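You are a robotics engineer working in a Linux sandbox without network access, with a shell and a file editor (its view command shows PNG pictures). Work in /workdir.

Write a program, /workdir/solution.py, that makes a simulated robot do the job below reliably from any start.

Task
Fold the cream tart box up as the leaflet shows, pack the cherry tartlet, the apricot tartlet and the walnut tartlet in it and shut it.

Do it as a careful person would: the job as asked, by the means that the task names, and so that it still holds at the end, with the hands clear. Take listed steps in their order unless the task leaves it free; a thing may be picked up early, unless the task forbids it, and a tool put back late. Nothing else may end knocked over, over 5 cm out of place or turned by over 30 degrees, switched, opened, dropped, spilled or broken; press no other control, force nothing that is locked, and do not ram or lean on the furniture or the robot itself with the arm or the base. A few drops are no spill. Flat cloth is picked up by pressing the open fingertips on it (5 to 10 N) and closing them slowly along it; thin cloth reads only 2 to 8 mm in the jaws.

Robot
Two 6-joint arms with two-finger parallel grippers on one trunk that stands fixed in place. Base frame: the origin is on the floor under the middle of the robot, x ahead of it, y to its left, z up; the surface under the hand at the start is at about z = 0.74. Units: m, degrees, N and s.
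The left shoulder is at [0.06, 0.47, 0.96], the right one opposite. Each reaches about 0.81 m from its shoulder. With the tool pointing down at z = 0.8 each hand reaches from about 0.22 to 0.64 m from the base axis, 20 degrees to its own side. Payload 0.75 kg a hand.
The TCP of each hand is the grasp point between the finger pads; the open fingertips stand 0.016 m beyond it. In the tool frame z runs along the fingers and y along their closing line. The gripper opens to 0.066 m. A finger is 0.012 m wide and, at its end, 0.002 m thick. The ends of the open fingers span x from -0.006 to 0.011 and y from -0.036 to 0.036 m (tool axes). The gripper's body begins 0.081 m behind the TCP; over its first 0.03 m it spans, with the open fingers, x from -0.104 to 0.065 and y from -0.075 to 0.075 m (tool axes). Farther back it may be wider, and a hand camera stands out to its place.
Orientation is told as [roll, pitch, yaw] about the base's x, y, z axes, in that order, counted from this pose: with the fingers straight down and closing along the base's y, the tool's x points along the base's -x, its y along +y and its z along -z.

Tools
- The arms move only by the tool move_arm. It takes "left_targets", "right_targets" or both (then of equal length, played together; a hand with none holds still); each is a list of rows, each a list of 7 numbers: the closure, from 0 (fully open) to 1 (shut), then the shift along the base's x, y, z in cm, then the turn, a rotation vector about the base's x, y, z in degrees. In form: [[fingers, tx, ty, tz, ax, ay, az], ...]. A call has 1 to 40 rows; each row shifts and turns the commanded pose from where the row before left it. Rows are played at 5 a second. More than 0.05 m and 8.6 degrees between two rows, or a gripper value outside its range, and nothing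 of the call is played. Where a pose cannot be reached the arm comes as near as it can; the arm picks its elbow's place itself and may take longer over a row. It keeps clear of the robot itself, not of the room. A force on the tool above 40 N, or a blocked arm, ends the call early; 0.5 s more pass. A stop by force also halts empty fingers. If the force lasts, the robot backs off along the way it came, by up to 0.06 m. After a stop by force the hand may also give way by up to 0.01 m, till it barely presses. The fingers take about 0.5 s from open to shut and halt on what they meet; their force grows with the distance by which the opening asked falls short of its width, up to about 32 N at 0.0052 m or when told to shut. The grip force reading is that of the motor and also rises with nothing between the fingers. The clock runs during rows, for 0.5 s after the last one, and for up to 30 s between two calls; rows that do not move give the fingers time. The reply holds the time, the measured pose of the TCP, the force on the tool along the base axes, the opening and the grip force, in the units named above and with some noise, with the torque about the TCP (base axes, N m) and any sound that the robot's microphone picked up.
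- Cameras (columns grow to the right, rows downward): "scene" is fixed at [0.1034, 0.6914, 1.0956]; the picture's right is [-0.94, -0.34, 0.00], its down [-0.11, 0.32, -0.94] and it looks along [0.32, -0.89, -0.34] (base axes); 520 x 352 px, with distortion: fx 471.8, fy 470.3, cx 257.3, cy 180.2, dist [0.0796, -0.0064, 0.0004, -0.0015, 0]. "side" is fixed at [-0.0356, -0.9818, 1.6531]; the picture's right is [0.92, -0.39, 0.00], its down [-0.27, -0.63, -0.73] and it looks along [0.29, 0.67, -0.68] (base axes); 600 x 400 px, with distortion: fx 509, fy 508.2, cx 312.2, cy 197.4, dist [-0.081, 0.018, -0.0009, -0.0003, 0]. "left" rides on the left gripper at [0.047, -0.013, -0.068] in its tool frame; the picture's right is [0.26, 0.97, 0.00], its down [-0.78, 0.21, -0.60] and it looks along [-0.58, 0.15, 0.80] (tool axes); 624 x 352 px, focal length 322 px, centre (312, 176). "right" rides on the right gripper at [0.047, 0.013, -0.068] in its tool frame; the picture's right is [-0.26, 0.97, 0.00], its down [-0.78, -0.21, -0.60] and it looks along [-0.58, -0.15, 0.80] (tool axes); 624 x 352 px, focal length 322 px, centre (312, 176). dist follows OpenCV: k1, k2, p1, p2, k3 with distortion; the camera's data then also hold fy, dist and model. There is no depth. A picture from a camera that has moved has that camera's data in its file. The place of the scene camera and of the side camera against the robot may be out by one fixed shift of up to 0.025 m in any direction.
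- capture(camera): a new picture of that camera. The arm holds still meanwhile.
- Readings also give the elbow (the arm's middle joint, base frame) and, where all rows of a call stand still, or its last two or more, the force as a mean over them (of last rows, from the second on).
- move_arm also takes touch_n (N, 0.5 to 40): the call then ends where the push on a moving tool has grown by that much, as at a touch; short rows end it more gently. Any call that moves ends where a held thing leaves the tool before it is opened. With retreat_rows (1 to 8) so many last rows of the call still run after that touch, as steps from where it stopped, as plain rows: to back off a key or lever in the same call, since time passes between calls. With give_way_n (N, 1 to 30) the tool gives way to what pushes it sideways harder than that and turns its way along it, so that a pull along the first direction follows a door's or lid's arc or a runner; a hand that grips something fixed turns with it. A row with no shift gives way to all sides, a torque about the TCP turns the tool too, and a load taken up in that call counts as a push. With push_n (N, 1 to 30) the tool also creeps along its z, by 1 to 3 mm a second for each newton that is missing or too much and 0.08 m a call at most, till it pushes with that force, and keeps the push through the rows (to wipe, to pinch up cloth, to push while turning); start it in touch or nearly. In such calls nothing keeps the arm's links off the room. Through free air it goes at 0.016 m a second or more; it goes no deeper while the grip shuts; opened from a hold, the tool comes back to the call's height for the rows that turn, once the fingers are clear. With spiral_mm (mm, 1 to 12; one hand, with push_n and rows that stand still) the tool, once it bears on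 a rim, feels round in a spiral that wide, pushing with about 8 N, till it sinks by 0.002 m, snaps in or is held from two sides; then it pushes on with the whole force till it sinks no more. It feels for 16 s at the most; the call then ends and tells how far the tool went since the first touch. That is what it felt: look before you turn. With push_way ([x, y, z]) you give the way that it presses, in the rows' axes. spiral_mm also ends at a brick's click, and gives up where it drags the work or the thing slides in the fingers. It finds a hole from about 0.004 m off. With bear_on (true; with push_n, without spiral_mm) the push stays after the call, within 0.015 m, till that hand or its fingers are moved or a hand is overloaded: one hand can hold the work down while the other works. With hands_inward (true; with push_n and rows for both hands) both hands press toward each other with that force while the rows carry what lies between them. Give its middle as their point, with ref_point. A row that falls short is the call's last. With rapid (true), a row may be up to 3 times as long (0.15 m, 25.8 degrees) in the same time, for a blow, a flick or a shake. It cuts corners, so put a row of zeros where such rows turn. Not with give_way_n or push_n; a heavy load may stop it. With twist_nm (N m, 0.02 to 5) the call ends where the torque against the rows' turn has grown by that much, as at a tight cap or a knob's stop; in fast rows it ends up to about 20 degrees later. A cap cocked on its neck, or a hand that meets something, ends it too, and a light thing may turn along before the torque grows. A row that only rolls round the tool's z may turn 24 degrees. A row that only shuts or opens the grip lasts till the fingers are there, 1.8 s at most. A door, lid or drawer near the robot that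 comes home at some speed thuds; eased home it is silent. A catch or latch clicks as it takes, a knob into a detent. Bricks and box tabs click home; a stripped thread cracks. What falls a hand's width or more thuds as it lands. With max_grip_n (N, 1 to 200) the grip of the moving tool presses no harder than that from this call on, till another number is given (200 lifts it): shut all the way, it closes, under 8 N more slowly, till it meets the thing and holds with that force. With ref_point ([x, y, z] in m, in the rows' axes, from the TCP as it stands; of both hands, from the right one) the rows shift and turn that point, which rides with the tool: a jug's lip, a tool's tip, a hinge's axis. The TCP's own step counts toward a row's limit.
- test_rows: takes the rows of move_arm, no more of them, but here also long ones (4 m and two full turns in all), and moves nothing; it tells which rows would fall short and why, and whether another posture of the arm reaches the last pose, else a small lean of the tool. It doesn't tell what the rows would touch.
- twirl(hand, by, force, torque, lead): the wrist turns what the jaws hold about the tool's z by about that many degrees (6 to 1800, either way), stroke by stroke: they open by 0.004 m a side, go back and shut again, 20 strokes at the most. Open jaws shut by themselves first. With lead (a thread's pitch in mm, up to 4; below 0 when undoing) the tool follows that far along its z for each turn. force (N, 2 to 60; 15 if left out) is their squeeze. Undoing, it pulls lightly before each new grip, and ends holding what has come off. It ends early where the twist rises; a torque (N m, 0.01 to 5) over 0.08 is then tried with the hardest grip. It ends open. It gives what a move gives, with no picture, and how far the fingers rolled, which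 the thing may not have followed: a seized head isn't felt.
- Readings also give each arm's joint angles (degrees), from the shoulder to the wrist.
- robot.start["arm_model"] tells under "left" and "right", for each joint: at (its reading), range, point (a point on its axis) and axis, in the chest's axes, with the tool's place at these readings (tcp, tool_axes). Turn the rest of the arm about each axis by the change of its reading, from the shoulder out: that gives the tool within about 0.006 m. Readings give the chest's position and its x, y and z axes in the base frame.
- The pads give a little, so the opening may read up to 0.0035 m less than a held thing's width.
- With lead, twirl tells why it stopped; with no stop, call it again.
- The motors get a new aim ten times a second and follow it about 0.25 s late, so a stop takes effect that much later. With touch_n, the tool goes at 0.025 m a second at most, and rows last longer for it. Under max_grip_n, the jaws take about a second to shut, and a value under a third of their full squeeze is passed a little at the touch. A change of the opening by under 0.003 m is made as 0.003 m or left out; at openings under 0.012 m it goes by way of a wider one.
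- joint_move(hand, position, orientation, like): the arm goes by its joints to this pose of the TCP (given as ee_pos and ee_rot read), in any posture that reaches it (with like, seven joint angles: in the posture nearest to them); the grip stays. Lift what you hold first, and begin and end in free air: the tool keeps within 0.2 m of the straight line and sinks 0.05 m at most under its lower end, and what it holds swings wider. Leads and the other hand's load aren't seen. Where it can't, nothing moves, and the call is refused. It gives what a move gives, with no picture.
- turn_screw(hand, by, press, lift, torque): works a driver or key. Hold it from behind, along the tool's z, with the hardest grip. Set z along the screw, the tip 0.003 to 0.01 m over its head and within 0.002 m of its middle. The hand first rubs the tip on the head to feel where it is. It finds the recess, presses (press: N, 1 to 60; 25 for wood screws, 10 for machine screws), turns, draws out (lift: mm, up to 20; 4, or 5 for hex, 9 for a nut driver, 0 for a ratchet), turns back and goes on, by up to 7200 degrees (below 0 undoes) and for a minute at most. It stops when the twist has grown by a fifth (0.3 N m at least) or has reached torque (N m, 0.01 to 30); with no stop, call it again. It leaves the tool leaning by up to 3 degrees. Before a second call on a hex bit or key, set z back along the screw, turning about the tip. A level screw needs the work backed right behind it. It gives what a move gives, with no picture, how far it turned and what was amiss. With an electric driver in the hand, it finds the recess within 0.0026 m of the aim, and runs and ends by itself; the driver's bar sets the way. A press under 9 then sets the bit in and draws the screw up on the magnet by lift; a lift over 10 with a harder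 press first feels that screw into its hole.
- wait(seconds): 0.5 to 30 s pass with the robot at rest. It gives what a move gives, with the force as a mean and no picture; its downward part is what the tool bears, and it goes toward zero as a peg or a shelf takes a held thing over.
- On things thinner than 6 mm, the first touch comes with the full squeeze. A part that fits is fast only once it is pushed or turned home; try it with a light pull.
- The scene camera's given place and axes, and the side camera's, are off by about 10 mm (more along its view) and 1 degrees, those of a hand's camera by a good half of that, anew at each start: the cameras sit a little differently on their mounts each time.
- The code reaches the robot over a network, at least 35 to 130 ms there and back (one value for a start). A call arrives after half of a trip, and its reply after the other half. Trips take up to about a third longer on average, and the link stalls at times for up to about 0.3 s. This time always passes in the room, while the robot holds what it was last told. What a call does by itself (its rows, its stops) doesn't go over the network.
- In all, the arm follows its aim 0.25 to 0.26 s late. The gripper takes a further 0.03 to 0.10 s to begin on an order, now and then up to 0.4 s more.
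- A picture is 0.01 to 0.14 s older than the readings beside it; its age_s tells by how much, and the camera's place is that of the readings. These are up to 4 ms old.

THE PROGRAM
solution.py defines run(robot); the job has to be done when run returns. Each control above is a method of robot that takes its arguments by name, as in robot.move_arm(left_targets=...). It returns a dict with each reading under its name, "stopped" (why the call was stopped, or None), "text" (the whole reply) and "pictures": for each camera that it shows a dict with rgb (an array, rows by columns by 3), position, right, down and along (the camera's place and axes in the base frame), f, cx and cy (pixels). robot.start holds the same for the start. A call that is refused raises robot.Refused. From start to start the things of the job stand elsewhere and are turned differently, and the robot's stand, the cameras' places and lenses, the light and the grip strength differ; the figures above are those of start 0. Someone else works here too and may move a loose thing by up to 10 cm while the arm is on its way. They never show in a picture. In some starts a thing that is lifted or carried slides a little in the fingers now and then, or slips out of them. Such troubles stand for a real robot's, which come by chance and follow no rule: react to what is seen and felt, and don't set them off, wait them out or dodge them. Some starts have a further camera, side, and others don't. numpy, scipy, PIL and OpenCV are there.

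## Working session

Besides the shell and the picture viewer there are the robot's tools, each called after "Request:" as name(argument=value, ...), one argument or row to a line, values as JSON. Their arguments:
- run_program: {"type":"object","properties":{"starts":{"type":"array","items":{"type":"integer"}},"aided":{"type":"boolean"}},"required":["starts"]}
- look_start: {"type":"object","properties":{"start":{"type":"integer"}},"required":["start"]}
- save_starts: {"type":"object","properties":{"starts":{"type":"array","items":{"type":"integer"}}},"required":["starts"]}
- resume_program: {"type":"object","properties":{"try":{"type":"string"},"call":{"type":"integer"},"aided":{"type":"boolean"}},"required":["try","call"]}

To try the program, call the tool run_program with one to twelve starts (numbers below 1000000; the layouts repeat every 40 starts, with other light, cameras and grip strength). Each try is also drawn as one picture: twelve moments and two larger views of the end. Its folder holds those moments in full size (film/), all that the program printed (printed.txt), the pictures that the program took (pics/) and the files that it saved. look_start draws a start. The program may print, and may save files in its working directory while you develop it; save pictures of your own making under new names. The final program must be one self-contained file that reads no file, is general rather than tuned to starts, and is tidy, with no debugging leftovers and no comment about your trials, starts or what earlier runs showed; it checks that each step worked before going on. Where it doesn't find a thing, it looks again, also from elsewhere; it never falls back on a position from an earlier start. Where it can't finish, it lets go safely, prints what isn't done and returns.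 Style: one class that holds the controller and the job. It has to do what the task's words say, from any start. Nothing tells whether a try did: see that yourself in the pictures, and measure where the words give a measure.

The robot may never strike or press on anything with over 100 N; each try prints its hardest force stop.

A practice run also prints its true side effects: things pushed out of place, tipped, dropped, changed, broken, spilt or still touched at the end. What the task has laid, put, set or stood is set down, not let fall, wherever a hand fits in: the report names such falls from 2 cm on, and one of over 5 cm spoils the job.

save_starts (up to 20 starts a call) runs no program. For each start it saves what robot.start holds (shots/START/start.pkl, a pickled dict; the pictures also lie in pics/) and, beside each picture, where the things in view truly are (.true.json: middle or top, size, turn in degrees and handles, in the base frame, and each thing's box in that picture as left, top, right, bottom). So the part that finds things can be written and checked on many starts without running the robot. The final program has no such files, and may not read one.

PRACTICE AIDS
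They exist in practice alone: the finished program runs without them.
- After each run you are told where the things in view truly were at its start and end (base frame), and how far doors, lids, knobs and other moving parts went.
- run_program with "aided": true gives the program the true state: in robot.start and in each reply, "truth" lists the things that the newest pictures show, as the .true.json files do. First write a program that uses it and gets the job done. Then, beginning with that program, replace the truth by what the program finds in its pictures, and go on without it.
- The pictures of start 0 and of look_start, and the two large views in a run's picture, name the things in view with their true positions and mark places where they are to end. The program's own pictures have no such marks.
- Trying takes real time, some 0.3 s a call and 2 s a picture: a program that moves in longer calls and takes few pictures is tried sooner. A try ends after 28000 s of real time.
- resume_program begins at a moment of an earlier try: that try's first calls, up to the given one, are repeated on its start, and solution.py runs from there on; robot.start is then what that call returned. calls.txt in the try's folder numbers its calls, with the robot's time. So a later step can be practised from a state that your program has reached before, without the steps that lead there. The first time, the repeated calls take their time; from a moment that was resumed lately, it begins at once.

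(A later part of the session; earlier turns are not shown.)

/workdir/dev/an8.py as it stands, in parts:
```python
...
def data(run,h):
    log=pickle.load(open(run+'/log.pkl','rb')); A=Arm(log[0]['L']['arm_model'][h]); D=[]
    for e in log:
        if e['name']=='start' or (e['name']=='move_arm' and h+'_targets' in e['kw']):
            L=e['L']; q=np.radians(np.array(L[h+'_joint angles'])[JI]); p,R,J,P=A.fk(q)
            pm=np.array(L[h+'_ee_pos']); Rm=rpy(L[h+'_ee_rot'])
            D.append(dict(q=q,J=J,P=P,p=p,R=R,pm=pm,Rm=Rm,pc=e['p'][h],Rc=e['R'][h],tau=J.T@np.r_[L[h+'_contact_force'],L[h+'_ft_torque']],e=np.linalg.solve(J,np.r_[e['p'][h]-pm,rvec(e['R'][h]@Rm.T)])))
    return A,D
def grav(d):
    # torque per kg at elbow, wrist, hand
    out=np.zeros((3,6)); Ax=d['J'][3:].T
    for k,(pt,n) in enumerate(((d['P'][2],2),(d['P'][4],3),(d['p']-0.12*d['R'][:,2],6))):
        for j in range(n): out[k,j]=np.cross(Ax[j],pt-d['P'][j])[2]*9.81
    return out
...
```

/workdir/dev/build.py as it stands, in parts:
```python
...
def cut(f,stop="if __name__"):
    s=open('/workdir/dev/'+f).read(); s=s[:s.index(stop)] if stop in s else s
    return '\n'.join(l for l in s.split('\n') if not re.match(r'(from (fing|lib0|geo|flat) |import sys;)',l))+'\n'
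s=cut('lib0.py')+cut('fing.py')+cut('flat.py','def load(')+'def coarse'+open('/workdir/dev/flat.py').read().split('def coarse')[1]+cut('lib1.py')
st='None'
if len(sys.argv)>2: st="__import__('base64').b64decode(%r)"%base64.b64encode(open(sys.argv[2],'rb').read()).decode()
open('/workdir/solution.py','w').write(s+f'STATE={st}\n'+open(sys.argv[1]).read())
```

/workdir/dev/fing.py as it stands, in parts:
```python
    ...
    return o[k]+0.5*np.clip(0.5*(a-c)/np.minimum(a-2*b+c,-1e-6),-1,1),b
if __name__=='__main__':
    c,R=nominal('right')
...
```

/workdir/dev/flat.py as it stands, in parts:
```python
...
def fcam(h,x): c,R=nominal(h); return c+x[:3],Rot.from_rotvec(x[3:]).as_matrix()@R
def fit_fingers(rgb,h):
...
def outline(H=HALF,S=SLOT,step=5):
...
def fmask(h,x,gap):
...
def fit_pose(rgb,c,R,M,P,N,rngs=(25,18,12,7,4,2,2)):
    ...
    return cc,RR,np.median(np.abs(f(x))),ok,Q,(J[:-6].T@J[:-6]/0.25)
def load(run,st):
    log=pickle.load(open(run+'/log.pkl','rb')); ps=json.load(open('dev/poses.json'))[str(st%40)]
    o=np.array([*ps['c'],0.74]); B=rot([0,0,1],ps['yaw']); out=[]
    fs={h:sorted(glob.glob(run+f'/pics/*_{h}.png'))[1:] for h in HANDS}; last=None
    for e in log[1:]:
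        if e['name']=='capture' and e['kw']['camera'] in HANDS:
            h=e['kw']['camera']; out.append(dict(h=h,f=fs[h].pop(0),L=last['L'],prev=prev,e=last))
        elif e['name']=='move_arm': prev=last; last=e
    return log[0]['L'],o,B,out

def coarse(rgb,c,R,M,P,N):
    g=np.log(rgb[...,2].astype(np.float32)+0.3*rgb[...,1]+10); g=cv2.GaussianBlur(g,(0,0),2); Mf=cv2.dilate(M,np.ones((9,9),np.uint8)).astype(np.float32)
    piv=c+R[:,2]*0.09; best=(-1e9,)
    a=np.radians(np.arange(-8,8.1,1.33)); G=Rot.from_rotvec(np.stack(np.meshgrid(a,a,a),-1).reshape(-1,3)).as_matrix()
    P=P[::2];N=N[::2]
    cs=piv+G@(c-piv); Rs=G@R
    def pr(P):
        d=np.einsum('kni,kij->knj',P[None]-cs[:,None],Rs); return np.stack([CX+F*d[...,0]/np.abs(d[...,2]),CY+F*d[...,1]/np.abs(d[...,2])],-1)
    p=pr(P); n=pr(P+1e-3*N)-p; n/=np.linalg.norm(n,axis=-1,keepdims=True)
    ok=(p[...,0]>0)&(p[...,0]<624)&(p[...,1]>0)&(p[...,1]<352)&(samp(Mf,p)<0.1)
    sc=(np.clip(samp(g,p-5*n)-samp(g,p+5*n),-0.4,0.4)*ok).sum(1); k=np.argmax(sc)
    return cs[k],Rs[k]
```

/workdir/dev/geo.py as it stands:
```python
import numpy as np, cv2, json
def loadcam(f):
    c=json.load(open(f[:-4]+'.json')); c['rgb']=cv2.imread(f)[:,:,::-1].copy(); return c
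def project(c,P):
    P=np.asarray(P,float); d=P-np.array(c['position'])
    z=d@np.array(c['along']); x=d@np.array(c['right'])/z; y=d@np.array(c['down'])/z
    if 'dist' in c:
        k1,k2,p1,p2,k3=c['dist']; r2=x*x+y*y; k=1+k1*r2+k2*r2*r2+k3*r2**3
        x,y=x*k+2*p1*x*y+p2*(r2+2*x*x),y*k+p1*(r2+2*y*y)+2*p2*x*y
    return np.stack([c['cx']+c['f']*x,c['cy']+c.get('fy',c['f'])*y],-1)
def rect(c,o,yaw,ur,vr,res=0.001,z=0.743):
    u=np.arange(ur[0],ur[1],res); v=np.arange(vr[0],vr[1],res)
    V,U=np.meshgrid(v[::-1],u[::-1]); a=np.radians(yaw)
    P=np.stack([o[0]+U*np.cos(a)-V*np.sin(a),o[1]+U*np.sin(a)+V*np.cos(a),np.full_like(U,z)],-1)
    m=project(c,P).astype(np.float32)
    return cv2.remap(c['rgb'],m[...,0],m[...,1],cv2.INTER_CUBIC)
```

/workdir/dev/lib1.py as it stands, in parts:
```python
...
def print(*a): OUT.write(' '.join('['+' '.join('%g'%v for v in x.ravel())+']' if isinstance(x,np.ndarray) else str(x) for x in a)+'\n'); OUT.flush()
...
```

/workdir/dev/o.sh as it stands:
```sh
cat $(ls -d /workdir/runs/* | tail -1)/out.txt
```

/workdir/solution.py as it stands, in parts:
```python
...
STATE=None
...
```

```bash
cd /workdir; cat > dev/an11.py <<'E'
from an8 import *
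off={(8,'left'):[-0.9,-1.9,6.3,0.6,-0.9,0.2],(8,'right'):[-0.2,-1,9.7,-1.3,-1,0.2],(6,'left'):[0.4,-0.7,6.6,0.2,-1.1,0],(6,'right'):[0.2,0,13.2,-1.5,-.8,.1],(27,'left'):[.9,1.9,6.3,.7,-.7,.2],(27,'right'):[.1,.4,11.7,-1.3,-.9,.1]}
cs=np.radians([0,.276,.139,.8,.175,0])
def get(run,st,h):
    A,D=data(run,h); log=pickle.load(open(run+'/log.pkl','rb')); Ls=[e['L'] for e in log if e['name']=='start' or (e['name']=='move_arm' and h+'_targets' in e['kw'])]
    o=np.array(off[st,h])/[1e3,1e3,1e3,57,57,57]; out=[]
    for d,L in list(zip(D,Ls))[1:]:
        e=d['e']+np.linalg.solve(d['J'],np.r_[o[:3],d['Rc']@o[3:]])-cs*grav(d)[2]
        out.append((d['J'],e,np.r_[L[h+'_contact_force'],L[h+'_ft_torque']]))
    return out
free=sum([get(f'runs/014_start{st}',st,h)[:-1] for st,h in off],[])
for name,f in(('lstsq',lambda J:np.linalg.pinv(J[:3].T)),('inv',lambda J:np.linalg.inv(J.T)[:3]),('3x3',lambda J:np.c_[np.linalg.inv(J[:3,:3].T),np.zeros((3,3))])):
    X=np.concatenate([f(J)*e for J,e,F in free]); y=np.concatenate([F[:3] for J,e,F in free]); k=np.linalg.lstsq(X,y,rcond=None)[0]; print(name,k.round(0),(y-X@k).std(),y.std())
print(np.std([F for J,e,F in free],0))
for run in('006','008','009','010','011'):
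    for J,e,F in get(f'runs/{run}_start8',8,'right')[2::2]:
        if F[2]>5: print(run,np.degrees(e).round(1),(J[:3].T@F[:3]).round(1),F[3:])
E
python3 dev/an11.py
```

```text
lstsq [   -22.    -61.   -265.    -76.   -189. -28032.] 2.0568301991197573 3.990637955878903
inv [-17. -80. -23.   1.  70.  -2.] 2.0808901234183703 3.990637955878903
3x3 [-16. -61. -61.   0.   0.   0.] 2.5753761203151604 3.990637955878903
[4.4682 5.0692 1.2829 0.0571 0.0507 0.0586]
006 [ 0.2  1.4  1.   0.4 -1.6 -0.6] [-0.3 -4.7 -0.3 -0.1  1.4 -0. ] [-0.25 -0.17 -0.11]
006 [ 0.2  2.3  1.   0.5 -2.3 -0.5] [-0.7 -9.9 -2.1 -0.3  1.9 -0. ] [-0.32  0.81  0.07]
006 [ 0.7  2.8  0.9  0.3 -2.1  0.4] [ -1.5 -10.9  -1.   -0.5   3.   -0. ] [-0.13  1.01  0.37]
006 [-2.   2.5  1.5 -0.6 -0.3 -1.1] [ 2.1 -9.1 -4.2  0.6 -0.  -0. ] [ 0.05  0.64 -0.25]
006 [-0.2  2.1  2.3 -0.4  0.3 -0.6] [ 0.3 -9.5 -7.2  0.1 -1.9  0. ] [ 0.02  0.51 -0.23]
006 [ 0.   3.5  0.9  0.2 -2.8 -0. ] [-0.1 -4.7 -0.3 -0.   1.3 -0. ] [-0.25  0.16 -0.02]
008 [-0.1  1.3  0.7  0.5 -0.9 -0.4] [-0.3 -5.3 -2.1 -0.2  0.3  0. ] [-0.37 -0.45 -0.09]
008 [-0.1  1.   0.7  0.3 -0.5 -0.4] [-0.2 -2.4 -0.4  0.   0.6 -0. ] [-0.11 -0.17 -0.07]
008 [-0.1  1.2  0.5  0.1 -0.1 -0.4] [ 0.4 -2.3 -0.1  0.3  1.  -0. ] [-0.03 -0.23 -0.04]
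008 [ 0.   0.7  1.2 -0.6 -1.4 -0.5] [-1.  -5.2 -2.7  0.8  0.4 -0. ] [-0.22 -0.01  0.03]
009 [-0.7  1.7  0.7 -0.2 -1.4  0.1] [ 0.5 -5.5 -1.1  0.1  1.  -0. ] [-0.32 -0.23 -0.15]
009 [-1.1  1.6  0.7  0.8 -1.2 -1. ] [ 1.6 -5.3 -0.2  0.5  1.7 -0. ] [-0.24 -0.45 -0.14]
009 [-1.   1.7  0.4  0.5 -0.8 -0.7] [ 1.1 -4.7 -0.1  0.4  1.6 -0. ] [-0.18 -0.49 -0.1 ]
009 [-1.   1.7  0.3  0.4 -0.5 -0.7] [ 1.5 -5.1 -0.6  0.7  1.6 -0. ] [-0.24 -0.48 -0.11]
009 [-0.8  1.6  0.5 -0.  -0.7 -0.4] [ 1.1 -4.3  0.1  0.6  2.  -0. ] [-0.11 -0.39 -0.01]
009 [-0.8  1.4  0.8 -0.1 -0.9 -0.4] [ 0.5 -3.8 -0.1  0.5  1.9 -0. ] [-0.05 -0.4   0.11]
009 [-0.7  0.7  1.4 -0.9 -1.2 -0.1] [ 0.4 -5.5 -3.5  1.5 -0.1 -0. ] [-0.17 -0.01  0.09]
010 [-0.5  1.3  0.9  0.5 -1.5 -0.2] [ 0.2 -4.5  0.2  0.   1.5 -0. ] [-0.13 -0.2  -0.01]
010 [-0.2  1.3  0.4 -0.5 -0.1 -0.7] [ 0.3 -2.8  0.2  0.4  1.8 -0. ] [-0.05 -0.09 -0.06]
010 [-0.7  0.8  1.6 -0.4 -1.8  0.1] [ 1.5 -5.9 -3.   0.4 -0.1 -0. ] [-0.3  -0.19 -0.12]
010 [-1.   1.5  0.6 -0.1 -0.6  0.1] [ 1.2 -4.4 -1.1  0.3  0.6 -0. ] [-0.09 -0.18 -0.09]
010 [-1.3  1.4  0.7  0.1 -0.9 -0.5] [ 1.5 -3.8  0.2  0.4  1.3 -0. ] [-0.04 -0.08 -0.13]
010 [-1.2  1.4  0.8 -0.1 -1.1 -0.4] [ 1.8 -4.   0.   0.6  1.3 -0. ] [-0.04 -0.07 -0.06]
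011 [-0.1  1.1  1.2  0.5 -1.3  0.2] [-0.3 -5.9 -2.7 -0.2  0.   0. ] [-0.4  -0.39  0.  ]
011 [-0.   1.1  0.9 -0.4 -0.4 -0.5] [ 1.2 -2.6  0.2  0.7  1.7 -0. ] [ 0.05 -0.12  0.  ]
011 [-0.1  1.1  1.2  0.3 -1.7 -0.3] [ 0.1 -5.  -1.2 -0.   0.8 -0. ] [-0.35 -0.21 -0.14]
011 [-0.7  1.5  0.5  0.4 -0.9 -0.7] [ 0.3 -3.8 -0.3  0.1  1.  -0. ] [-0.04 -0.17 -0.1 ]
011 [-1.4  1.4  0.7  0.3 -1.4 -1. ] [ 1.1 -4.5  0.5  0.4  1.8 -0. ] [-0.14 -0.3  -0.3 ]
011 [-1.7  1.5  0.6 -0.2 -1.4 -0.5] [ 2.1 -4.4 -0.4  0.6  1.1 -0. ] [-0.26 -0.04 -0.09]
```

```bash
cd /workdir; ls -la --time-style=full-iso runs/013_start8 runs/014_start*/ | grep -E 'log.pkl|solution|film.png'; mkdir -p src; cat > src/a_head.py <<'E'
"""Fold the cream tart box, pack the three tartlets in it and shut it."""
from types import SimpleNamespace

import cv2
import numpy as np
from scipy.spatial.transform import Rotation

HANDS = ('left', 'right')
X, Y, Z = np.eye(3)
JOINTS = [0, 1, 3, 4, 5, 6]              # the third joint reading is a fixed dummy
OPEN = 0.066
TIP = np.array([0.0045, 0.0, 0.016])     # midway between the fingertips, tool axes

# How far a joint trails its command: friction (rad), and the parts that grow with the
# gravity torque of one kilogram at the hand (rad per N m); then its stiffness (N m per rad).
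FRICTION = np.radians([0.275, 0.06, 0.55, 0.14, 0.177, 0.366])
LOAD_FRICTION = np.radians([0, 0.149, 0, 0, 0, 0])
SAG = np.radians([0, 0.276, 0.139, 0.8, 0.175, 0])
STIFFNESS = np.array([65.0, 265.0, 227.0, 25.0, 45.0, 10.0])


def turn(axis, degrees):
    """Rotation matrix about an axis."""
    return from_vector(np.radians(degrees) * unit(axis))


def from_vector(vector):
    return Rotation.from_rotvec(vector).as_matrix()


def to_vector(matrix):
    return Rotation.from_matrix(matrix).as_rotvec()


def unit(vector):
    vector = np.asarray(vector, float)
    return vector / np.maximum(np.linalg.norm(vector, axis=-1, keepdims=True), 1e-12)


def tool_axes(roll_pitch_yaw):
    """The tool's axes (columns) for an orientation as the robot tells it."""
    return Rotation.from_euler('xyz', roll_pitch_yaw, degrees=True).as_matrix() @ np.diag([-1.0, 1.0, -1.0])
E
cat > src/c_arm.py <<'E'
    # ------------------------------------------------------------------ arms

    def make_arm(self, hand):
        model = self.robot.start['arm_model'][hand]
        chest = np.array(self.last['chest position'])
        arm = SimpleNamespace(
            at=np.radians(model['at'])[JOINTS], limits=np.radians(model['range'])[JOINTS],
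            points=np.array(model['point'])[JOINTS] + chest, axes=unit(np.array(model['axis'])[JOINTS]),
            tcp=np.array(model['tcp']) + chest, tool=from_vector(to_vector(np.array(model['tool_axes']).T)),
            closure=0.0, aim=None)
        arm.cross = np.cross(np.eye(3)[None], arm.axes[:, None])
        self.arms[hand] = arm
        self.anchor(hand, np.zeros(6))

    def forward(self, hand, q):
        """TCP, tool axes, Jacobian and joint places at these joint angles."""
        arm = self.arms[hand]
        angle = (q - arm.at)[:, None, None]
        steps = np.eye(3) + np.sin(angle) * arm.cross + (1 - np.cos(angle)) * arm.cross @ arm.cross
        rotation, shift = np.eye(3), np.zeros(3)
        places, axes = np.zeros((6, 3)), np.zeros((6, 3))
        for j in range(6):
            places[j], axes[j] = rotation @ arm.points[j] + shift, rotation @ arm.axes[j]
            rotation = rotation @ steps[j]
            shift = places[j] - rotation @ arm.points[j]
        tcp = rotation @ arm.tcp + shift
        return tcp, rotation @ arm.tool, np.vstack([np.cross(axes, tcp - places).T, axes.T]), places

    def inverse(self, hand, tcp, axes, q):
        """Joint angles near q for a pose, or None."""
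        limits = self.arms[hand].limits
        weight = np.array([1, 1, 1, 0.2, 0.2, 0.2])
        for _ in range(30):
            at, at_axes, jacobian, _ = self.forward(hand, q)
            error = np.r_[tcp - at, to_vector(axes @ at_axes.T)] * weight
            if np.linalg.norm(error) < 2e-5:
                return q
            jacobian = jacobian * weight[:, None]
            step = np.linalg.solve(jacobian.T @ jacobian + 1e-6 * np.eye(6), jacobian.T @ error)
            q = np.clip(q + step * min(1.0, 0.5 / np.abs(step).max()), limits[:, 0] + 0.05, limits[:, 1] - 0.05)
        return None

    def read_pose(self, hand):
        return np.array(self.last[hand + '_ee_pos']), tool_axes(self.last[hand + '_ee_rot'])

    def joints(self, hand):
        return np.radians(self.last[hand + '_joint angles'])[JOINTS]

    def gap(self, hand):
        return self.last[hand + '_finger_gap']

    def true_pose(self, hand, q=None, errors=None):
        """Where the fingertips truly are at these joint readings, and the tool's axes."""
        errors = self.state[ARM_STATE[hand]] if errors is None else errors
        tcp, axes, _, _ = self.forward(hand, (self.joints(hand) if q is None else q) + errors[:6])
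        return tcp + errors[6:9] + axes @ (errors[9:12] + TIP), axes

    def joints_for(self, hand, tip, axes, q):
        """The joint readings that truly put the fingertips at a pose, or None."""
        errors = self.state[ARM_STATE[hand]]
        q = self.inverse(hand, tip - errors[6:9] - axes @ (errors[9:12] + TIP), axes, q + errors[:6])
        return None if q is None else q - errors[:6]

    def lead(self, hand, q, going, force=None):
        """How far the joints must be commanded beyond q, going in these directions and exerting this force."""
        tcp, axes, jacobian, places = self.forward(hand, q)
        gravity = 9.81 * np.cross(jacobian[3:].T, tcp - 0.12 * axes[:, 2] - places)[:, 2]
        lead = SAG * gravity + (FRICTION + LOAD_FRICTION * np.abs(gravity)) * going
        if force is not None:
            lead = lead + jacobian.T @ np.r_[force, np.cross(axes @ TIP, force)] / STIFFNESS
        return lead

    def anchor(self, hand, going):
        """Take the commanded pose to be the one that holds the arm where it is."""
        arm, q = self.arms[hand], self.joints(hand)
        arm.command = self.forward(hand, q + self.lead(hand, q, going))[:2]
        arm.going, arm.aim = going, None
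        arm.doubt = np.diag([0.004] * 3 + [0.006] * 3) ** 2

    def learn_command(self, hand, moved):
        """After a move through free air, the joints that moved tell where the command really lies."""
        arm, q = self.arms[hand], self.joints(hand)
        tcp, axes, jacobian, _ = self.forward(hand, q + self.lead(hand, q, arm.going))
        to_joints = np.linalg.pinv(jacobian, 1e-3)[moved]
        surprise = to_joints @ np.r_[tcp - arm.command[0], to_vector(axes @ arm.command[1].T)]
        arm.doubt = arm.doubt + np.diag([0.0005] * 3 + [0.0008] * 3) ** 2
        noise = to_joints @ np.diag([0.0006] * 3 + [0.002] * 3) ** 2 @ to_joints.T + 0.0012 ** 2 * np.eye(len(surprise))
        gain = arm.doubt @ to_joints.T @ np.linalg.inv(to_joints @ arm.doubt @ to_joints.T + noise)
        fix = gain @ surprise
        arm.doubt = arm.doubt - gain @ to_joints @ arm.doubt
        arm.command = arm.command[0] + fix[:3], from_vector(fix[3:]) @ arm.command[1]

    def call(self, name, **arguments):
        reply = getattr(self.robot, name)(**arguments)
        if 'clock' in reply:
            self.last = reply
        return reply

    def plan_rows(self, hand, way, step):
        """Rows for a way of poses, with the lead that the soft joints need."""
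        arm = self.arms[hand]
        q = self.joints(hand)
        before = arm.aim or self.pose(*self.true_pose(hand))
        closure, going, command = arm.closure, arm.going.copy(), arm.command
        rows, travel = [], np.zeros(6)
        for pose in way:
            swing = to_vector(pose.axes @ before.axes.T)
            count = max(pose.rows, int(np.ceil(max(np.linalg.norm(pose.tip - before.tip) / step,
                                                   np.linalg.norm(swing) / min(4 * step, 0.11)))))
            closure_to = closure if pose.gap is None else float(np.clip(1 - pose.gap / OPEN, 0, 1))
            for share in np.arange(1, count + 1) / count:
                q_next = self.joints_for(hand, before.tip + share * (pose.tip - before.tip),
                                         from_vector(share * swing) @ before.axes, q)
                if q_next is None:
                    raise RuntimeError('the %s arm cannot reach there' % hand)
                change = q_next - q
                moving = np.abs(change) > np.radians(0.03)
                travel = np.where(moving & (change * going <= 0), 0, travel) + change
                going = np.where(moving, np.sign(change), going)
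                q = q_next
                force = before.force + share * (pose.force - before.force)
                target = self.forward(hand, q + self.lead(hand, q, going, force))[:2]
                shift, twist = 100 * (target[0] - command[0]), np.degrees(to_vector(target[1] @ command[1].T))
                parts = int(max(np.linalg.norm(shift) / 4.9, np.linalg.norm(twist) / 8.5)) + 1
                rows += [[closure + share * (closure_to - closure), *(shift / parts), *(twist / parts)]] * parts
                command = target
            before, closure = pose, closure_to
        return SimpleNamespace(rows=rows, going=going, command=command, closure=closure, aim=before,
                               moved=np.abs(travel) > np.radians(0.5))

    @staticmethod
    def pose(tip, axes, gap=None, force=(0, 0, 0), rows=1):
        """A pose of the fingertips, with the opening to ask for and the force to exert there."""
        return SimpleNamespace(tip=np.array(tip, float), axes=axes, gap=gap, force=np.array(force, float), rows=rows)

    def move(self, ways, step=0.03, hold=0, free=False, **options):
        """Play a way for one hand or for both. `free`: it ends in free air."""
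        plans = {hand: self.plan_rows(hand, way, step) for hand, way in ways.items()}
        length = max(len(plan.rows) for plan in plans.values()) + hold
        for first in range(0, length, 40):
            targets = {}
            for hand, plan in plans.items():
                rows = plan.rows + [[plan.closure, 0, 0, 0, 0, 0, 0]] * (length - len(plan.rows))
                targets[hand + '_targets'] = [[float(value) for value in row] for row in rows[first:first + 40]]
            if self.call('move_arm', **targets, **options)['stopped']:
                for hand in plans:
                    self.arms[hand].closure = float(np.clip(1 - self.gap(hand) / OPEN, 0, 1))
                    self.anchor(hand, np.zeros(6))
                return False
        for hand, plan in plans.items():
            arm = self.arms[hand]
            arm.going, arm.command, arm.closure, arm.aim = plan.going, plan.command, plan.closure, plan.aim
            if free and plan.moved.any():
                self.learn_command(hand, plan.moved)
        return True

    def settle(self, hand, within=0.0012):
        """Trim the hand onto its aim, in free air."""
        aim = self.arms[hand].aim
        for _ in range(3):
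            if np.linalg.norm(self.true_pose(hand)[0] - aim.tip) < within:
                break
            self.move({hand: [self.pose(aim.tip, aim.axes, rows=1)]}, hold=1, free=True)
E
python3 - <<'E'
import pickle
d=pickle.load(open('/workdir/shots/8/start.pkl','rb')); print(list(d))
E
```

```text
-rw-r--r--  1 agent agent 1372990 1970-01-01 00:00:00.000000000 +0000 film.png
-rw-r--r--  1 agent agent  139590 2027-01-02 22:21:27.280645929 +0000 log.pkl
-rw-r--r--  1 agent agent   36128 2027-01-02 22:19:19.193155574 +0000 solution.py
-rw-r--r--  1 agent agent 1378199 1970-01-01 00:00:00.000000000 +0000 film.png
-rw-r--r--  1 agent agent  509480 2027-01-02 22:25:28.984404222 +0000 log.pkl
-rw-r--r--  1 agent agent   16324 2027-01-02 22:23:00.601257327 +0000 solution.py
-rw-r--r--  1 agent agent 1492384 1970-01-01 00:00:00.000000000 +0000 film.png
-rw-r--r--  1 agent agent  512179 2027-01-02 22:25:27.552341108 +0000 log.pkl
-rw-r--r--  1 agent agent   16324 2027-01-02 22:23:00.460103825 +0000 solution.py
-rw-r--r--  1 agent agent 1450434 1970-01-01 00:00:00.000000000 +0000 film.png
-rw-r--r--  1 agent agent  509773 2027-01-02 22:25:21.443063812 +0000 log.pkl
-rw-r--r--  1 agent agent   16324 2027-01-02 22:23:00.355262031 +0000 solution.py
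['stopped', 'text', 'clock', 'left_ee_pos', 'left_ee_rot', 'left_contact_force', 'left_ft_torque', 'left_finger_gap', 'left_grasp_force', 'left_joint angles', 'left_elbow', 'right_ee_pos', 'right_ee_rot', 'right_contact_force', 'right_ft_torque', 'right_finger_gap', 'right_grasp_force', 'right_joint angles', 'right_elbow', 'chest position', 'chest axes', 'pictures', 'arm_model']
```

```bash
cd /workdir; cat > src/b_class.py <<'E'


ARM_STATE = {'left': slice(20, 32), 'right': slice(32, 44)}


class Packer:
    """Controller and job."""

    def __init__(self, robot):
        self.robot, self.last = robot, robot.start
        self.state = np.zeros(68)
        self.arms = {}
        for hand in HANDS:
            self.make_arm(hand)

E
cat > dev/h.py <<'E'
import pickle
OUT=open('out.txt','w')
def fmt(x): return '['+' '.join('%g'%(round(v,3)+0) for v in x.ravel())+']' if isinstance(x,np.ndarray) else str(x)
def print(*a): OUT.write(' '.join(fmt(x) for x in a)+'\n'); OUT.flush()
class Dev(Packer):
    def __init__(s,robot,state=None):
        s.log=[]; s.n=0; s.T={}; s.quiet=False
        if state: s.__dict__.update(pickle.loads(state)); s.robot=robot; s.log=[]
        else:
            Packer.__init__(s,robot); s.mount={}; s.P={h:np.diag(np.array([.015,.008,.008,.05,.035,.04]+[.004]*3+[.001]*3)**2) for h in HANDS}
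        s.note(robot.start,'start',{})
        if not state: s.ref=s.frame()
    def note(s,L,name,kw):
        for t in L.get('truth',[]): s.T[t['name'].replace('cream tart box ','')]=t
        s.log.append(dict(n=s.n,name=name,kw=kw,L={k:v for k,v in L.items() if k!='pictures'}))
    def call(s,name,**kw):
        L=Packer.call(s,name,**kw); s.n+=1; s.note(L,name,kw); return L
    def mark(s):
        d={k:v for k,v in s.__dict__.items() if k not in('robot','log')}; d['last']={k:v for k,v in s.last.items() if k not in('pictures','truth')}
        pickle.dump(d,open(f'state{s.n}.pkl','wb')); print('MARK',s.n)
    def save(s): pickle.dump(s.log,open('log.pkl','wb')); s.mark()
    def cap(s,cam): return s.call('capture',camera=cam)['pictures'][cam]
    def ang(s): return {k:t['now'] for k,t in s.T.items() if 'now' in t and abs(t['now'])>0.9}
    def frame(s):
        T=s.T; b=T['cream tart box']; y0=b['yaw']-180; y0=(y0+180)%360-180
        if 'front wall' in T and 'back wall' in T:
            d=np.array(T['front wall']['pivot'])-T['back wall']['pivot']; y=np.degrees(np.arctan2(-d[0],d[1]))
            if abs(y-y0)<0.8: y0=(y+y0)/2
        return np.array([*b['centre'][:2],0.74]),turn(Z,y0)
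    def look(s,h):
        rgb=s.cap(h)['rgb']; o,B=s.frame(); first=h not in s.mount
        if first: s.mount[h]=fit_fingers(rgb,h)[0]
        ct,Rt=fcam(h,s.mount[h]); p,R=s.true_pose(h); p=p-R@TIP; M=fmask(h,s.mount[h],s.gap(h)); P,N,_=outline()
        cc,RR=B.T@(p+R@ct-o),B.T@R@Rt
        if first: cc,RR=coarse(rgb,cc,RR,M,P,N)
        cc,RR,e,ok,Q,H=fit_pose(rgb,cc,RR,M,P,N,(15,10,6,4,2,2))
        Rm=B@RR@Rt.T; pm=o+B@cc-Rm@ct; Bb=np.kron(np.eye(2),B); cov=np.linalg.inv(Bb@H@Bb.T+np.eye(6))+np.diag([0.8e-3]*3+[0.003]*3)**2
        x=s.state[ARM_STATE[h]]
        A=np.c_[s.forward(h,s.joints(h)+x[:6])[2],np.eye(6)[:,:3],np.vstack([R,np.zeros((3,3))])]; r=np.r_[pm-p,to_vector(Rm@R.T)]
        K=s.P[h]@A.T@np.linalg.inv(A@s.P[h]@A.T+cov); x+=K@r; s.P[h]=s.P[h]-K@A@s.P[h]; s.arms[h].aim=None
        print('look',h,round(e,2),ok.sum(),(r*[1e3,1e3,1e3,57,57,57]).round(1))
    def rep(s,h,tag=''):
        L=s.last; b=s.T.get('cream tart box',{}); o,B=s.ref; p,R=s.true_pose(h); w=s.arms[h].aim or s.pose(p,R)
        snd=L['text'][L['text'].find('sound'):].split('\n')[0] if 'sound' in L['text'] else ''
        print(s.n,tag,h[0],(1000*B.T@(p-o)).round(0),'e',(1000*B.T@(p-w.tip)).round(1),np.degrees(B.T@to_vector(R@w.axes.T)).round(0),'F',(B.T@L[h+'_contact_force']).round(0),'g',round(1000*s.gap(h),1),L[h+'_grasp_force'],L['stopped'] or '',snd,'|',(1e3*B.T@(np.array(b['centre'])-o)).round(0),b.get('yaw'),b.get('tilt') or '',' '.join(''.join(w[0] for w in k.split())+'=%.0f'%v for k,v in s.ang().items()))
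    def go(s,h,*way,tag='',**kw):
        r=s.move({h:list(way)},**kw)
        if not s.quiet: s.rep(h,tag)
        return r
    def bp(s,u,v,z): o,B=s.ref; return o+B@np.array([u,v,z])/1e3
    def bR(s,yaw,ru=0,rv=0): B=s.ref[1]; return B@turn(X,ru)@turn(Y,rv)@tool_axes([0,0,yaw])
    def P_(s,u,v,z,yaw=0,ru=0,rv=0,gap=None,f=(0,0,0),n=1,side=0,w=None):
        R=s.bR(yaw,ru,rv); w=gap if w is None else w
        return s.pose(s.bp(u,v,z)-(side*w/2e3*R[:,1] if side else 0),R,None if gap is None else gap/1e3,s.ref[1]@np.array(f,float),n)
E
cat > dev/b2.py <<'E'
import sys,re,base64,glob
def cut(f,stop="if __name__"):
    s=open('/workdir/dev/'+f).read(); s=s[:s.index(stop)] if stop in s else s
    return '\n'.join(l for l in s.split('\n') if not re.match(r'(from (fing|lib0|geo|flat) |import sys;)',l))+'\n'
s=''.join(open('/workdir/src/'+f).read() for f in('a_head.py','b_class.py','c_arm.py'))
s+='Rot=Rotation\n'+cut('fing.py')+cut('flat.py','def load(')+'def coarse'+open('/workdir/dev/flat.py').read().split('def coarse')[1]+cut('h.py')
st='None'
if len(sys.argv)>2:
    r,n=sys.argv[2].split(':'); st="__import__('base64').b64decode(%r)"%base64.b64encode(open(glob.glob(f'/workdir/runs/{r}*/state{n}.pkl')[0],'rb').read()).decode()
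open('/workdir/solution.py','w').write(s+f'STATE={st}\n'+open(sys.argv[1]).read())
E
cat > dev/e8.py <<'E'
def run(robot):
    c=Dev(robot); P=c.P_; k=dict(hold=1,free=True)
    h='right'; c.go('left',c.pose([0.3,0.38,1.0],tool_axes([0,0,0])),**k)
    c.go(h,P(-30,-100,220,0,0,25),**k); c.look(h)
    c.go(h,P(0,-60,170,90,-15),**k); c.look(h)
    c.go(h,P(-80,0,90,90),**k); c.look(h)
    for p in((-80,0,60),(-80,0,70),(-70,0,70),(-70,-10,65),(-75,-10,65),(-75,-10,62),(-60,-250,200)): c.go(h,P(*p,90),**k)
    h='left'
    c.go(h,P(0,130,220,-90,-10),**k); c.look(h)
    c.go(h,P(-60,100,170,0,-25),**k); c.look(h)
    c.go(h,P(0,120,90,-90,-30),**k); c.look(h); c.mark()
    c.go(h,P(30,60,40,0,-35,gap=0),P(30,60,12,0,-35,n=3),**k); c.settle(h); c.rep(h)
    c.go(h,P(30,60,3,0,-35,n=2),P(30,60,3,0,-35,f=(0,0,-12),n=2),hold=1); c.cap('side'); c.mark()
    h='right'; c.ref=c.frame()
    def Q(u,z,lean=-5,v=-30,**k): return P(u,v,z,90,0,lean,gap=66,side=1,**k)
    c.go(h,Q(-156,80,v=-100),Q(-156,35),Q(-156,8,n=3),**k); c.mark()
    c.go(h,Q(-156,0,f=(0,0,-2),n=3),hold=1)
    c.go(h,Q(-148,0,f=(1,0,-2),n=2),Q(-148,0,f=(6,0,-1),n=3),hold=1); c.mark()
    for th in(5,10,20,30,40):
        t=np.radians(th); c.go(h,Q(-97.5-50.4*np.cos(t)-1.5*np.sin(t),1.5+50.4*np.sin(t)-1.5*np.cos(t),f=(6*np.cos(t)-2*np.sin(t),0,-6*np.sin(t)*0+1),n=2))
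    for u in(-125,-115,-105,-98): c.go(h,Q(u,32,n=2),hold=1)
    c.cap(h);c.cap('side')
    c.go(h,Q(-150,32,n=4),hold=2)
    for u in(-85,-75,-65,-55):
        c.go(h,Q(u,30,n=4),hold=2); c.go(h,Q(-135,30,n=3),hold=2)
    c.call('wait',seconds=20); c.rep(h); c.cap('side')
    c.save()
E
python3 dev/b2.py dev/e8.py; python3 -c "import ast;ast.parse(open('solution.py').read())"
```

```text
(no output)
```

Request:
run_program(
  starts=[8],
  aided=true,
)

```text
start 8: the program ran to its end; ended at 91 s after 51 calls; force stops 0; side effects: tart box is still touched; picture: runs/015_start8/film.png
truly, at the start (base frame, m): cream tart box middle [0.391, -0.061, 0.741], turned 169.0 degrees; cherry tartlet middle [0.416, 0.274, 0.754], turned -110.0 degrees; cream tart box inside top [0.391, -0.063, 0.743], turned 169.0 degrees; apricot tartlet middle [0.492, 0.242, 0.754], turned -70.0 degrees; walnut tartlet middle [0.567, 0.21, 0.754], turned -30.0 degrees; cream tart box right side middle [0.271, -0.039, 0.741], turned to 0.0 degrees (shut 90.0, open 0.0); cream tart box back wall middle [0.37, -0.176, 0.741], turned to -0.0 degrees (shut 90.0, open 0.0); black baking tray middle [0.492, 0.242, 0.746], turned -110.0 degrees; cream tart box right back ear middle [0.25, -0.153, 0.741], turned to 0.0 degrees (shut 90.0, open 0.0); cream tart box inner wall middle [0.423, 0.109, 0.741], turned to 0.0 degrees (shut 90.0, open 0.0); cream tart box front wall middle [0.413, 0.054, 0.741], turned to -0.0 degrees (shut 90.0, open 0.0); cream tart box right front ear middle [0.292, 0.077, 0.741], turned to -0.0 degrees (shut 90.0, open 0.0); cream tart box left side middle [0.512, -0.083, 0.741], turned to 0.0 degrees (shut 90.0, open 0.0); cream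 tart box wall top middle [0.418, 0.082, 0.741], turned to -0.0 degrees (shut 90.0, open 0.0); cream tart box left back ear middle [0.491, -0.198, 0.741], turned to 0.0 degrees (shut 90.0, open 0.0); cream tart box lid middle [0.35, -0.285, 0.741], turned to 0.0 degrees (shut 90.0, open 0.0)
truly, at the end (base frame, m): cream tart box middle [0.396, -0.062, 0.741], turned 171.0 degrees; cherry tartlet middle [0.416, 0.274, 0.754], turned -110.0 degrees; cream tart box inside top [0.396, -0.063, 0.743], turned 171.0 degrees; apricot tartlet middle [0.492, 0.242, 0.754], turned -70.0 degrees; walnut tartlet middle [0.567, 0.21, 0.754], turned -30.0 degrees; cream tart box right side middle [0.275, -0.042, 0.742], turned to 0.3 degrees (shut 90.0, open 0.0); cream tart box front wall middle [0.414, 0.054, 0.742], turned to 0.0 degrees (shut 90.0, open 0.0); cream tart box wall top middle [0.419, 0.082, 0.742], turned to -0.0 degrees (shut 90.0, open 0.0); cream tart box left front ear middle [0.536, 0.035, 0.742], turned to 0.2 degrees (shut 90.0, open 0.0); cream tart box right back ear middle [0.257, -0.157, 0.742], turned to 0.0 degrees (shut 90.0, open 0.0); cream tart box inner wall middle [0.423, 0.109, 0.742], turned to -0.0 degrees (shut 90.0, open 0.0); cream tart box left side middle [0.517, -0.081, 0.742], turned to 0.0 degrees (shut 90.0, open 0.0); cream tart box right front ear middle [0.294, 0.074, 0.742], turned to 0.0 degrees (shut 90.0, open 0.0); cream tart box back wall middle [0.378, -0.177, 0.741], turned to 0.0 degrees (shut 90.0, open 0.0); cream tart box left back ear middle [0.499, -0.196, 0.742], turned to 0.0 degrees (shut 90.0, open 0.0); cream tart box right lid wing middle [0.248, -0.273, 0.742], turned to 0.0 degrees (shut 90.0, open 0.0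)
truly, parts that move: cream tart box right side turns from 90 (shut) to 0 (open) degrees: 0 at the start, 0 to 6 on the way, 0.3 at the end; cream tart box back wall turns from 90 (shut) to 0 (open) degrees: -0 at the start, -0 to -0 on the way, 0 at the end; cream tart box right back ear turns from 90 (shut) to 0 (open) degrees: 0 at the start, 0 to 0 on the way, 0 at the end; cream tart box inner wall turns from 90 (shut) to 0 (open) degrees: 0 at the start, 0 to 0 on the way, -0 at the end; cream tart box front wall turns from 90 (shut) to 0 (open) degrees: -0 at the start, -0 to -0 on the way, 0 at the end; cream tart box right front ear turns from 90 (shut) to 0 (open) degrees: -0 at the start, -0 to -0 on the way, 0 at the end; cream tart box left side turns from 90 (shut) to 0 (open) degrees: 0 at the start, 0 to 0 on the way, 0 at the end; cream tart box wall top turns from 90 (shut) to 0 (open) degrees: -0 at the start, -0 to -0 on the way, -0 at the end
```

```bash
cd /workdir; sh dev/o.sh
```

```text
1  l [-172 417 259] e [-0.7 0.8 -1.1] [0 0 0] F [4 -2 1] g 65.9 0.0   | [0 0 1] 169.0  
2  r [-30 -100 216] e [-0.2 0 -3.5] [0 0 0] F [1 1 2] g 65.9 0.1   | [0 0 1] 169.0  
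look right 0.17 205 [0.8 -2.6 3.7 1.3 1.8 1.1]
4  r [0 -59 169] e [-0.2 1.2 -0.9] [0 -1 0] F [4 9 0] g 65.9 0.0   | [0 0 1] 169.0  
look right 0.26 206 [-1 3.1 0.4 -0.5 0.1 -0.5]
6  r [-80 0 86] e [0 -0.1 -4.2] [0 0 0] F [1 1 3] g 65.9 0.0   | [0 0 1] 169.0  
look right 0.14 105 [2.9 -2.6 9.8 -1.2 1 1]
8  r [-80 0 57] e [0.2 0.3 -2.7] [0 0 0] F [2 2 2] g 65.9 0.1   | [0 0 1] 169.0  
9  r [-80 -1 70] e [0.3 -0.6 -0.2] [0 0 0] F [0 -1 -4] g 65.9 0.1   | [0 0 1] 169.0  
10  r [-69 -1 70] e [1.1 -1.1 -0.3] [0 0 0] F [-2 -6 0] g 65.9 0.0   | [0 0 1] 169.0  
11  r [-72 -10 65] e [-1.7 -0.3 -0.1] [0 0 0] F [2 9 -2] g 65.9 0.1   | [0 0 1] 169.0  
12  r [-75 -11 65] e [-0.1 -1.1 -0.4] [0 0 0] F [4 7 -1] g 65.9 0.0   | [0 0 1] 169.0  
13  r [-74 -8 63] e [0.6 1.6 1.1] [0 0 0] F [-2 -6 1] g 65.9 0.1   | [0 0 1] 169.0  
14  r [-64 -250 200] e [-3.8 0.5 0.5] [0 0 0] F [3 4 0] g 65.9 0.1   | [0 0 1] 169.0  
15  l [-1 129 219] e [-1.1 -1 -1.1] [0 0 0] F [-5 5 -2] g 65.9 0.1   | [0 0 1] 169.0  
look left 0.11 259 [-0.3 1.3 5.5 -2.4 3.6 2.7]
17  l [-59 100 171] e [0.7 0.5 0.7] [0 0 0] F [5 -3 0] g 65.9 0.1   | [0 0 1] 169.0  
look left 0.18 161 [-0.1 1.7 -4.8 -0.5 -0.6 -0.2]
19  l [0 120 89] e [0.5 0.1 -1.2] [0 0 0] F [-5 2 1] g 65.9 0.1   | [0 0 1] 169.0  
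look left 0.15 215 [-2.6 0.3 0.3 0.2 0.4 0]
MARK 20
21  l [32 58 12] e [1.6 -1.7 0.4] [0 0 0] F [-6 4 4] g 0.0 26.1   | [0 0 1] 169.0  
24  l [29 61 12] e [-0.5 1 -0.3] [0 0 0] F [7 -4 -4] g 0.0 26.2   | [0 0 1] 169.0  
25  l [30 61 3] e [0.4 1.4 0.2] [0 0 -1] F [-4 2 15] g 0.0 25.4   | [0 0 1] 169.0  
MARK 26
27  r [-122 -33 10] e [1.6 -3.2 -0.9] [0 0 0] F [1 -1 2] g 65.9 0.0   | [0 0 1] 169.0  
MARK 27
28  r [-121 -30 3] e [1.9 0.5 0.4] [0 0 0] F [0 -5 4] g 65.9 0.0   | [0 0 1] 169.0  
29  r [-111 -32 3] e [3.6 -2 0.5] [-1 0 1] F [-9 -7 4] g 65.9 0.3   | [2 0 1] 170.0  
MARK 29
30  r [-109 -32 6] e [5.8 -2.5 -1.4] [-1 -1 1] F [-4 6 -5] g 65.9 0.1   | [4 1 1] 170.0  rs=2
31  r [-109 -34 9] e [5.7 -3.8 -2.2] [-1 -1 1] F [-4 6 -6] g 65.9 0.0   | [5 1 1] 171.0  rs=6
32  r [-90 -34 23] e [22.1 -3.7 2.3] [0 -1 -1] F [0 0 -3] g 65.9 0.1   | [5 0 1] 171.0  
33  r [-91 -32 31] e [18.3 -2 2.9] [0 -1 0] F [-1 -1 -2] g 65.9 0.0   | [5 0 1] 171.0  
34  r [-90 -31 38] e [14 -1.2 2.6] [0 -1 0] F [-2 -1 -4] g 65.9 0.1   | [5 0 1] 171.0  
35  r [-91 -28 36] e [0.7 1.5 0.8] [0 0 0] F [-2 -6 1] g 65.9 0.1   | [5 0 1] 171.0  
36  r [-80 -29 37] e [1.9 0.6 1.8] [0 0 0] F [-2 -7 1] g 65.9 0.2   | [5 0 1] 171.0  
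37  r [-71 -29 35] e [0.7 1.2 -0.2] [0 0 0] F [-2 -6 0] g 65.9 0.1   | [5 0 1] 171.0  
38  r [-63 -29 36] e [1.8 0.6 0.8] [0 0 0] F [-2 -5 1] g 65.9 0.0   | [5 0 1] 171.0  
41  r [-115 -30 35] e [1.7 0.2 0.2] [0 0 0] F [2 6 -3] g 65.9 0.0   | [5 0 1] 171.0  
42  r [-51 -31 34] e [1.4 -0.6 0.9] [0 0 0] F [-2 -6 1] g 65.9 0.1   | [5 0 1] 171.0  
43  r [-101 -30 35] e [1.5 0.1 2.3] [0 0 0] F [3 6 -2] g 65.9 0.1   | [5 0 1] 171.0  
44  r [-39 -29 35] e [2.7 0.9 1.8] [0 0 0] F [-3 -6 1] g 65.9 0.0   | [5 0 1] 171.0  
45  r [-100 -30 33] e [2.3 -0.1 0] [0 0 0] F [2 5 -3] g 65.9 0.1   | [5 0 1] 171.0  
46  r [-31 -30 33] e [1.3 -0.2 0.4] [0 0 0] F [-3 -5 2] g 65.9 0.0   | [5 0 1] 171.0  
47  r [-102 -29 34] e [0.4 1.2 1.1] [0 0 0] F [2 6 -2] g 65.9 0.0   | [5 0 1] 171.0  
48  r [-19 -29 33] e [2.8 1.4 0.6] [0 0 0] F [-3 -6 1] g 65.9 0.0   | [5 0 1] 171.0  
49  r [-101 -29 34] e [1.1 1.5 0.8] [0 0 0] F [3 6 -3] g 65.9 0.1   | [5 0 1] 171.0  
50  r [-101 -29 34] e [1.1 1.5 0.8] [0 0 0] F [2 6 -4] g 65.9 0.1   | [5 0 1] 171.0  
MARK 51
```

```bash
cd /workdir; cat > dev/e9.py <<'E'
def run(robot):
    c=Dev(robot,STATE); P=c.P_; k=dict(hold=1,free=True); h='right'
    def Q(u,z,lean=-5,v=-30,**k): return P(u,v,z,90,0,lean,gap=66,side=1,**k)
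    def I(u,z,lean,w,gap=None,v=-30,**k): return P(u,v,z,90,0,lean,gap=gap or w,w=w,side=-1,**k)
    c.go(h,I(-89,8,-3,66),**k)
    c.go(h,I(-89,3,-3,66,n=2),I(-89,3,-3,66,f=(0,0,-8),n=2),hold=1,tag='press')
    c.go(h,I(-99,3,-3,48,35,f=(0,0,-8),n=3),hold=3,tag='close',max_grip_n=12); c.mark()
    for lean in(8,16,24,30): c.go(h,I(-99,3,lean,48,35,f=(0,0,-6),n=2),tag=f'lean{lean}')
    c.go(h,I(-95,3,30,60,f=(0,0,-2),n=3),I(-88,8,30,66,n=2),hold=1,tag='open')
    c.go(h,I(-88,8,-5,66,n=6),Q(-156,3),**k); c.mark()
    c.go(h,Q(-146,3,f=(3,0,0),n=3),hold=1)
    for th in(20,30,40,50):
        t=np.radians(th); c.go(h,Q(-97.5-50.4*np.cos(t)-1.5*np.sin(t),50.4*np.sin(t)-8,f=(6,0,2),n=2),hold=1)
    for u in(-115,-105,-98): c.go(h,Q(u,30,f=(4,0,0),n=2),hold=1)
    c.cap(h);c.cap('side')
    c.go(h,Q(-150,30,n=4),hold=2)
    for u in(-85,-75,-65,-55):
        c.go(h,Q(u,30,f=(4,0,0),n=4),hold=2); c.go(h,Q(-140,30,n=3),hold=2)
    c.call('wait',seconds=20); c.rep(h); c.cap('side')
    c.save()
E
python3 dev/b2.py dev/e9.py 015:27
```

```text
(no output)
```

Request:
resume_program(
  try="015_start8",
  call=27,
  aided=true,
)

```text
start 8: the program ran to its end; ended at 104 s after 30 calls; force stops 0; side effects: tart box is still touched; picture: runs/016_start8/film.png
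truly, at the start (base frame, m): cream tart box middle [0.391, -0.061, 0.741], turned 169.0 degrees; cherry tartlet middle [0.416, 0.274, 0.754], turned -110.0 degrees; cream tart box inside top [0.391, -0.063, 0.743], turned 169.0 degrees; apricot tartlet middle [0.492, 0.242, 0.754], turned -70.0 degrees; walnut tartlet middle [0.567, 0.21, 0.754], turned -30.0 degrees; cream tart box right side middle [0.271, -0.039, 0.741], turned to 0.0 degrees (shut 90.0, open 0.0); cream tart box back wall middle [0.37, -0.176, 0.741], turned to -0.0 degrees (shut 90.0, open 0.0); black baking tray middle [0.492, 0.242, 0.746], turned -110.0 degrees; cream tart box right back ear middle [0.25, -0.153, 0.741], turned to 0.0 degrees (shut 90.0, open 0.0); cream tart box inner wall middle [0.423, 0.109, 0.741], turned to 0.0 degrees (shut 90.0, open 0.0); cream tart box front wall middle [0.413, 0.054, 0.741], turned to -0.0 degrees (shut 90.0, open 0.0); cream tart box right front ear middle [0.292, 0.077, 0.741], turned to -0.0 degrees (shut 90.0, open 0.0); cream tart box left side middle [0.512, -0.083, 0.741], turned to 0.0 degrees (shut 90.0, open 0.0); cream tart box wall top middle [0.418, 0.082, 0.741], turned to -0.0 degrees (shut 90.0, open 0.0); cream tart box left back ear middle [0.491, -0.198, 0.741], turned to 0.0 degrees (shut 90.0, open 0.0); cream tart box lid middle [0.35, -0.285, 0.741], turned to 0.0 degrees (shut 90.0, open 0.0)
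truly, at the end (base frame, m): cream tart box middle [0.392, -0.061, 0.741], turned 170.0 degrees; cherry tartlet middle [0.416, 0.274, 0.754], turned -110.0 degrees; cream tart box inside top [0.391, -0.063, 0.743], turned 170.0 degrees; apricot tartlet middle [0.492, 0.242, 0.754], turned -70.0 degrees; walnut tartlet middle [0.567, 0.21, 0.754], turned -30.0 degrees; cream tart box right side middle [0.271, -0.039, 0.741], turned to -0.0 degrees (shut 90.0, open 0.0); cream tart box front wall middle [0.413, 0.054, 0.742], turned to 0.0 degrees (shut 90.0, open 0.0); cream tart box wall top middle [0.418, 0.082, 0.742], turned to -0.0 degrees (shut 90.0, open 0.0); cream tart box right back ear middle [0.25, -0.153, 0.742], turned to 0.0 degrees (shut 90.0, open 0.0); cream tart box left front ear middle [0.534, 0.032, 0.742], turned to 0.1 degrees (shut 90.0, open 0.0); cream tart box inner wall middle [0.423, 0.109, 0.742], turned to -0.0 degrees (shut 90.0, open 0.0); cream tart box left side middle [0.512, -0.083, 0.742], turned to 0.0 degrees (shut 90.0, open 0.0); cream tart box back wall middle [0.37, -0.176, 0.741], turned to 0.0 degrees (shut 90.0, open 0.0); cream tart box right front ear middle [0.293, 0.077, 0.742], turned to 0.0 degrees (shut 90.0, open 0.0); cream tart box left back ear middle [0.491, -0.198, 0.742], turned to 0.0 degrees (shut 90.0, open 0.0); cream tart box right lid wing middle [0.239, -0.268, 0.742], turned to 0.0 degrees (shut 90.0, open 0.0)
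truly, parts that move: cream tart box right side turns from 90 (shut) to 0 (open) degrees: 0 at the start, 0 to 0.9 on the way, -0 at the end; cream tart box back wall turns from 90 (shut) to 0 (open) degrees: -0 at the start, -0 to -0 on the way, 0 at the end; cream tart box right back ear turns from 90 (shut) to 0 (open) degrees: 0 at the start, 0 to 0 on the way, 0 at the end; cream tart box inner wall turns from 90 (shut) to 0 (open) degrees: 0 at the start, 0 to 0 on the way, -0 at the end; cream tart box front wall turns from 90 (shut) to 0 (open) degrees: -0 at the start, -0 to -0 on the way, 0 at the end; cream tart box right front ear turns from 90 (shut) to 0 (open) degrees: -0 at the start, -0 to -0 on the way, 0 at the end; cream tart box left side turns from 90 (shut) to 0 (open) degrees: 0 at the start, 0 to 0 on the way, 0 at the end; cream tart box wall top turns from 90 (shut) to 0 (open) degrees: -0 at the start, -0 to -0 on the way, -0 at the end
```

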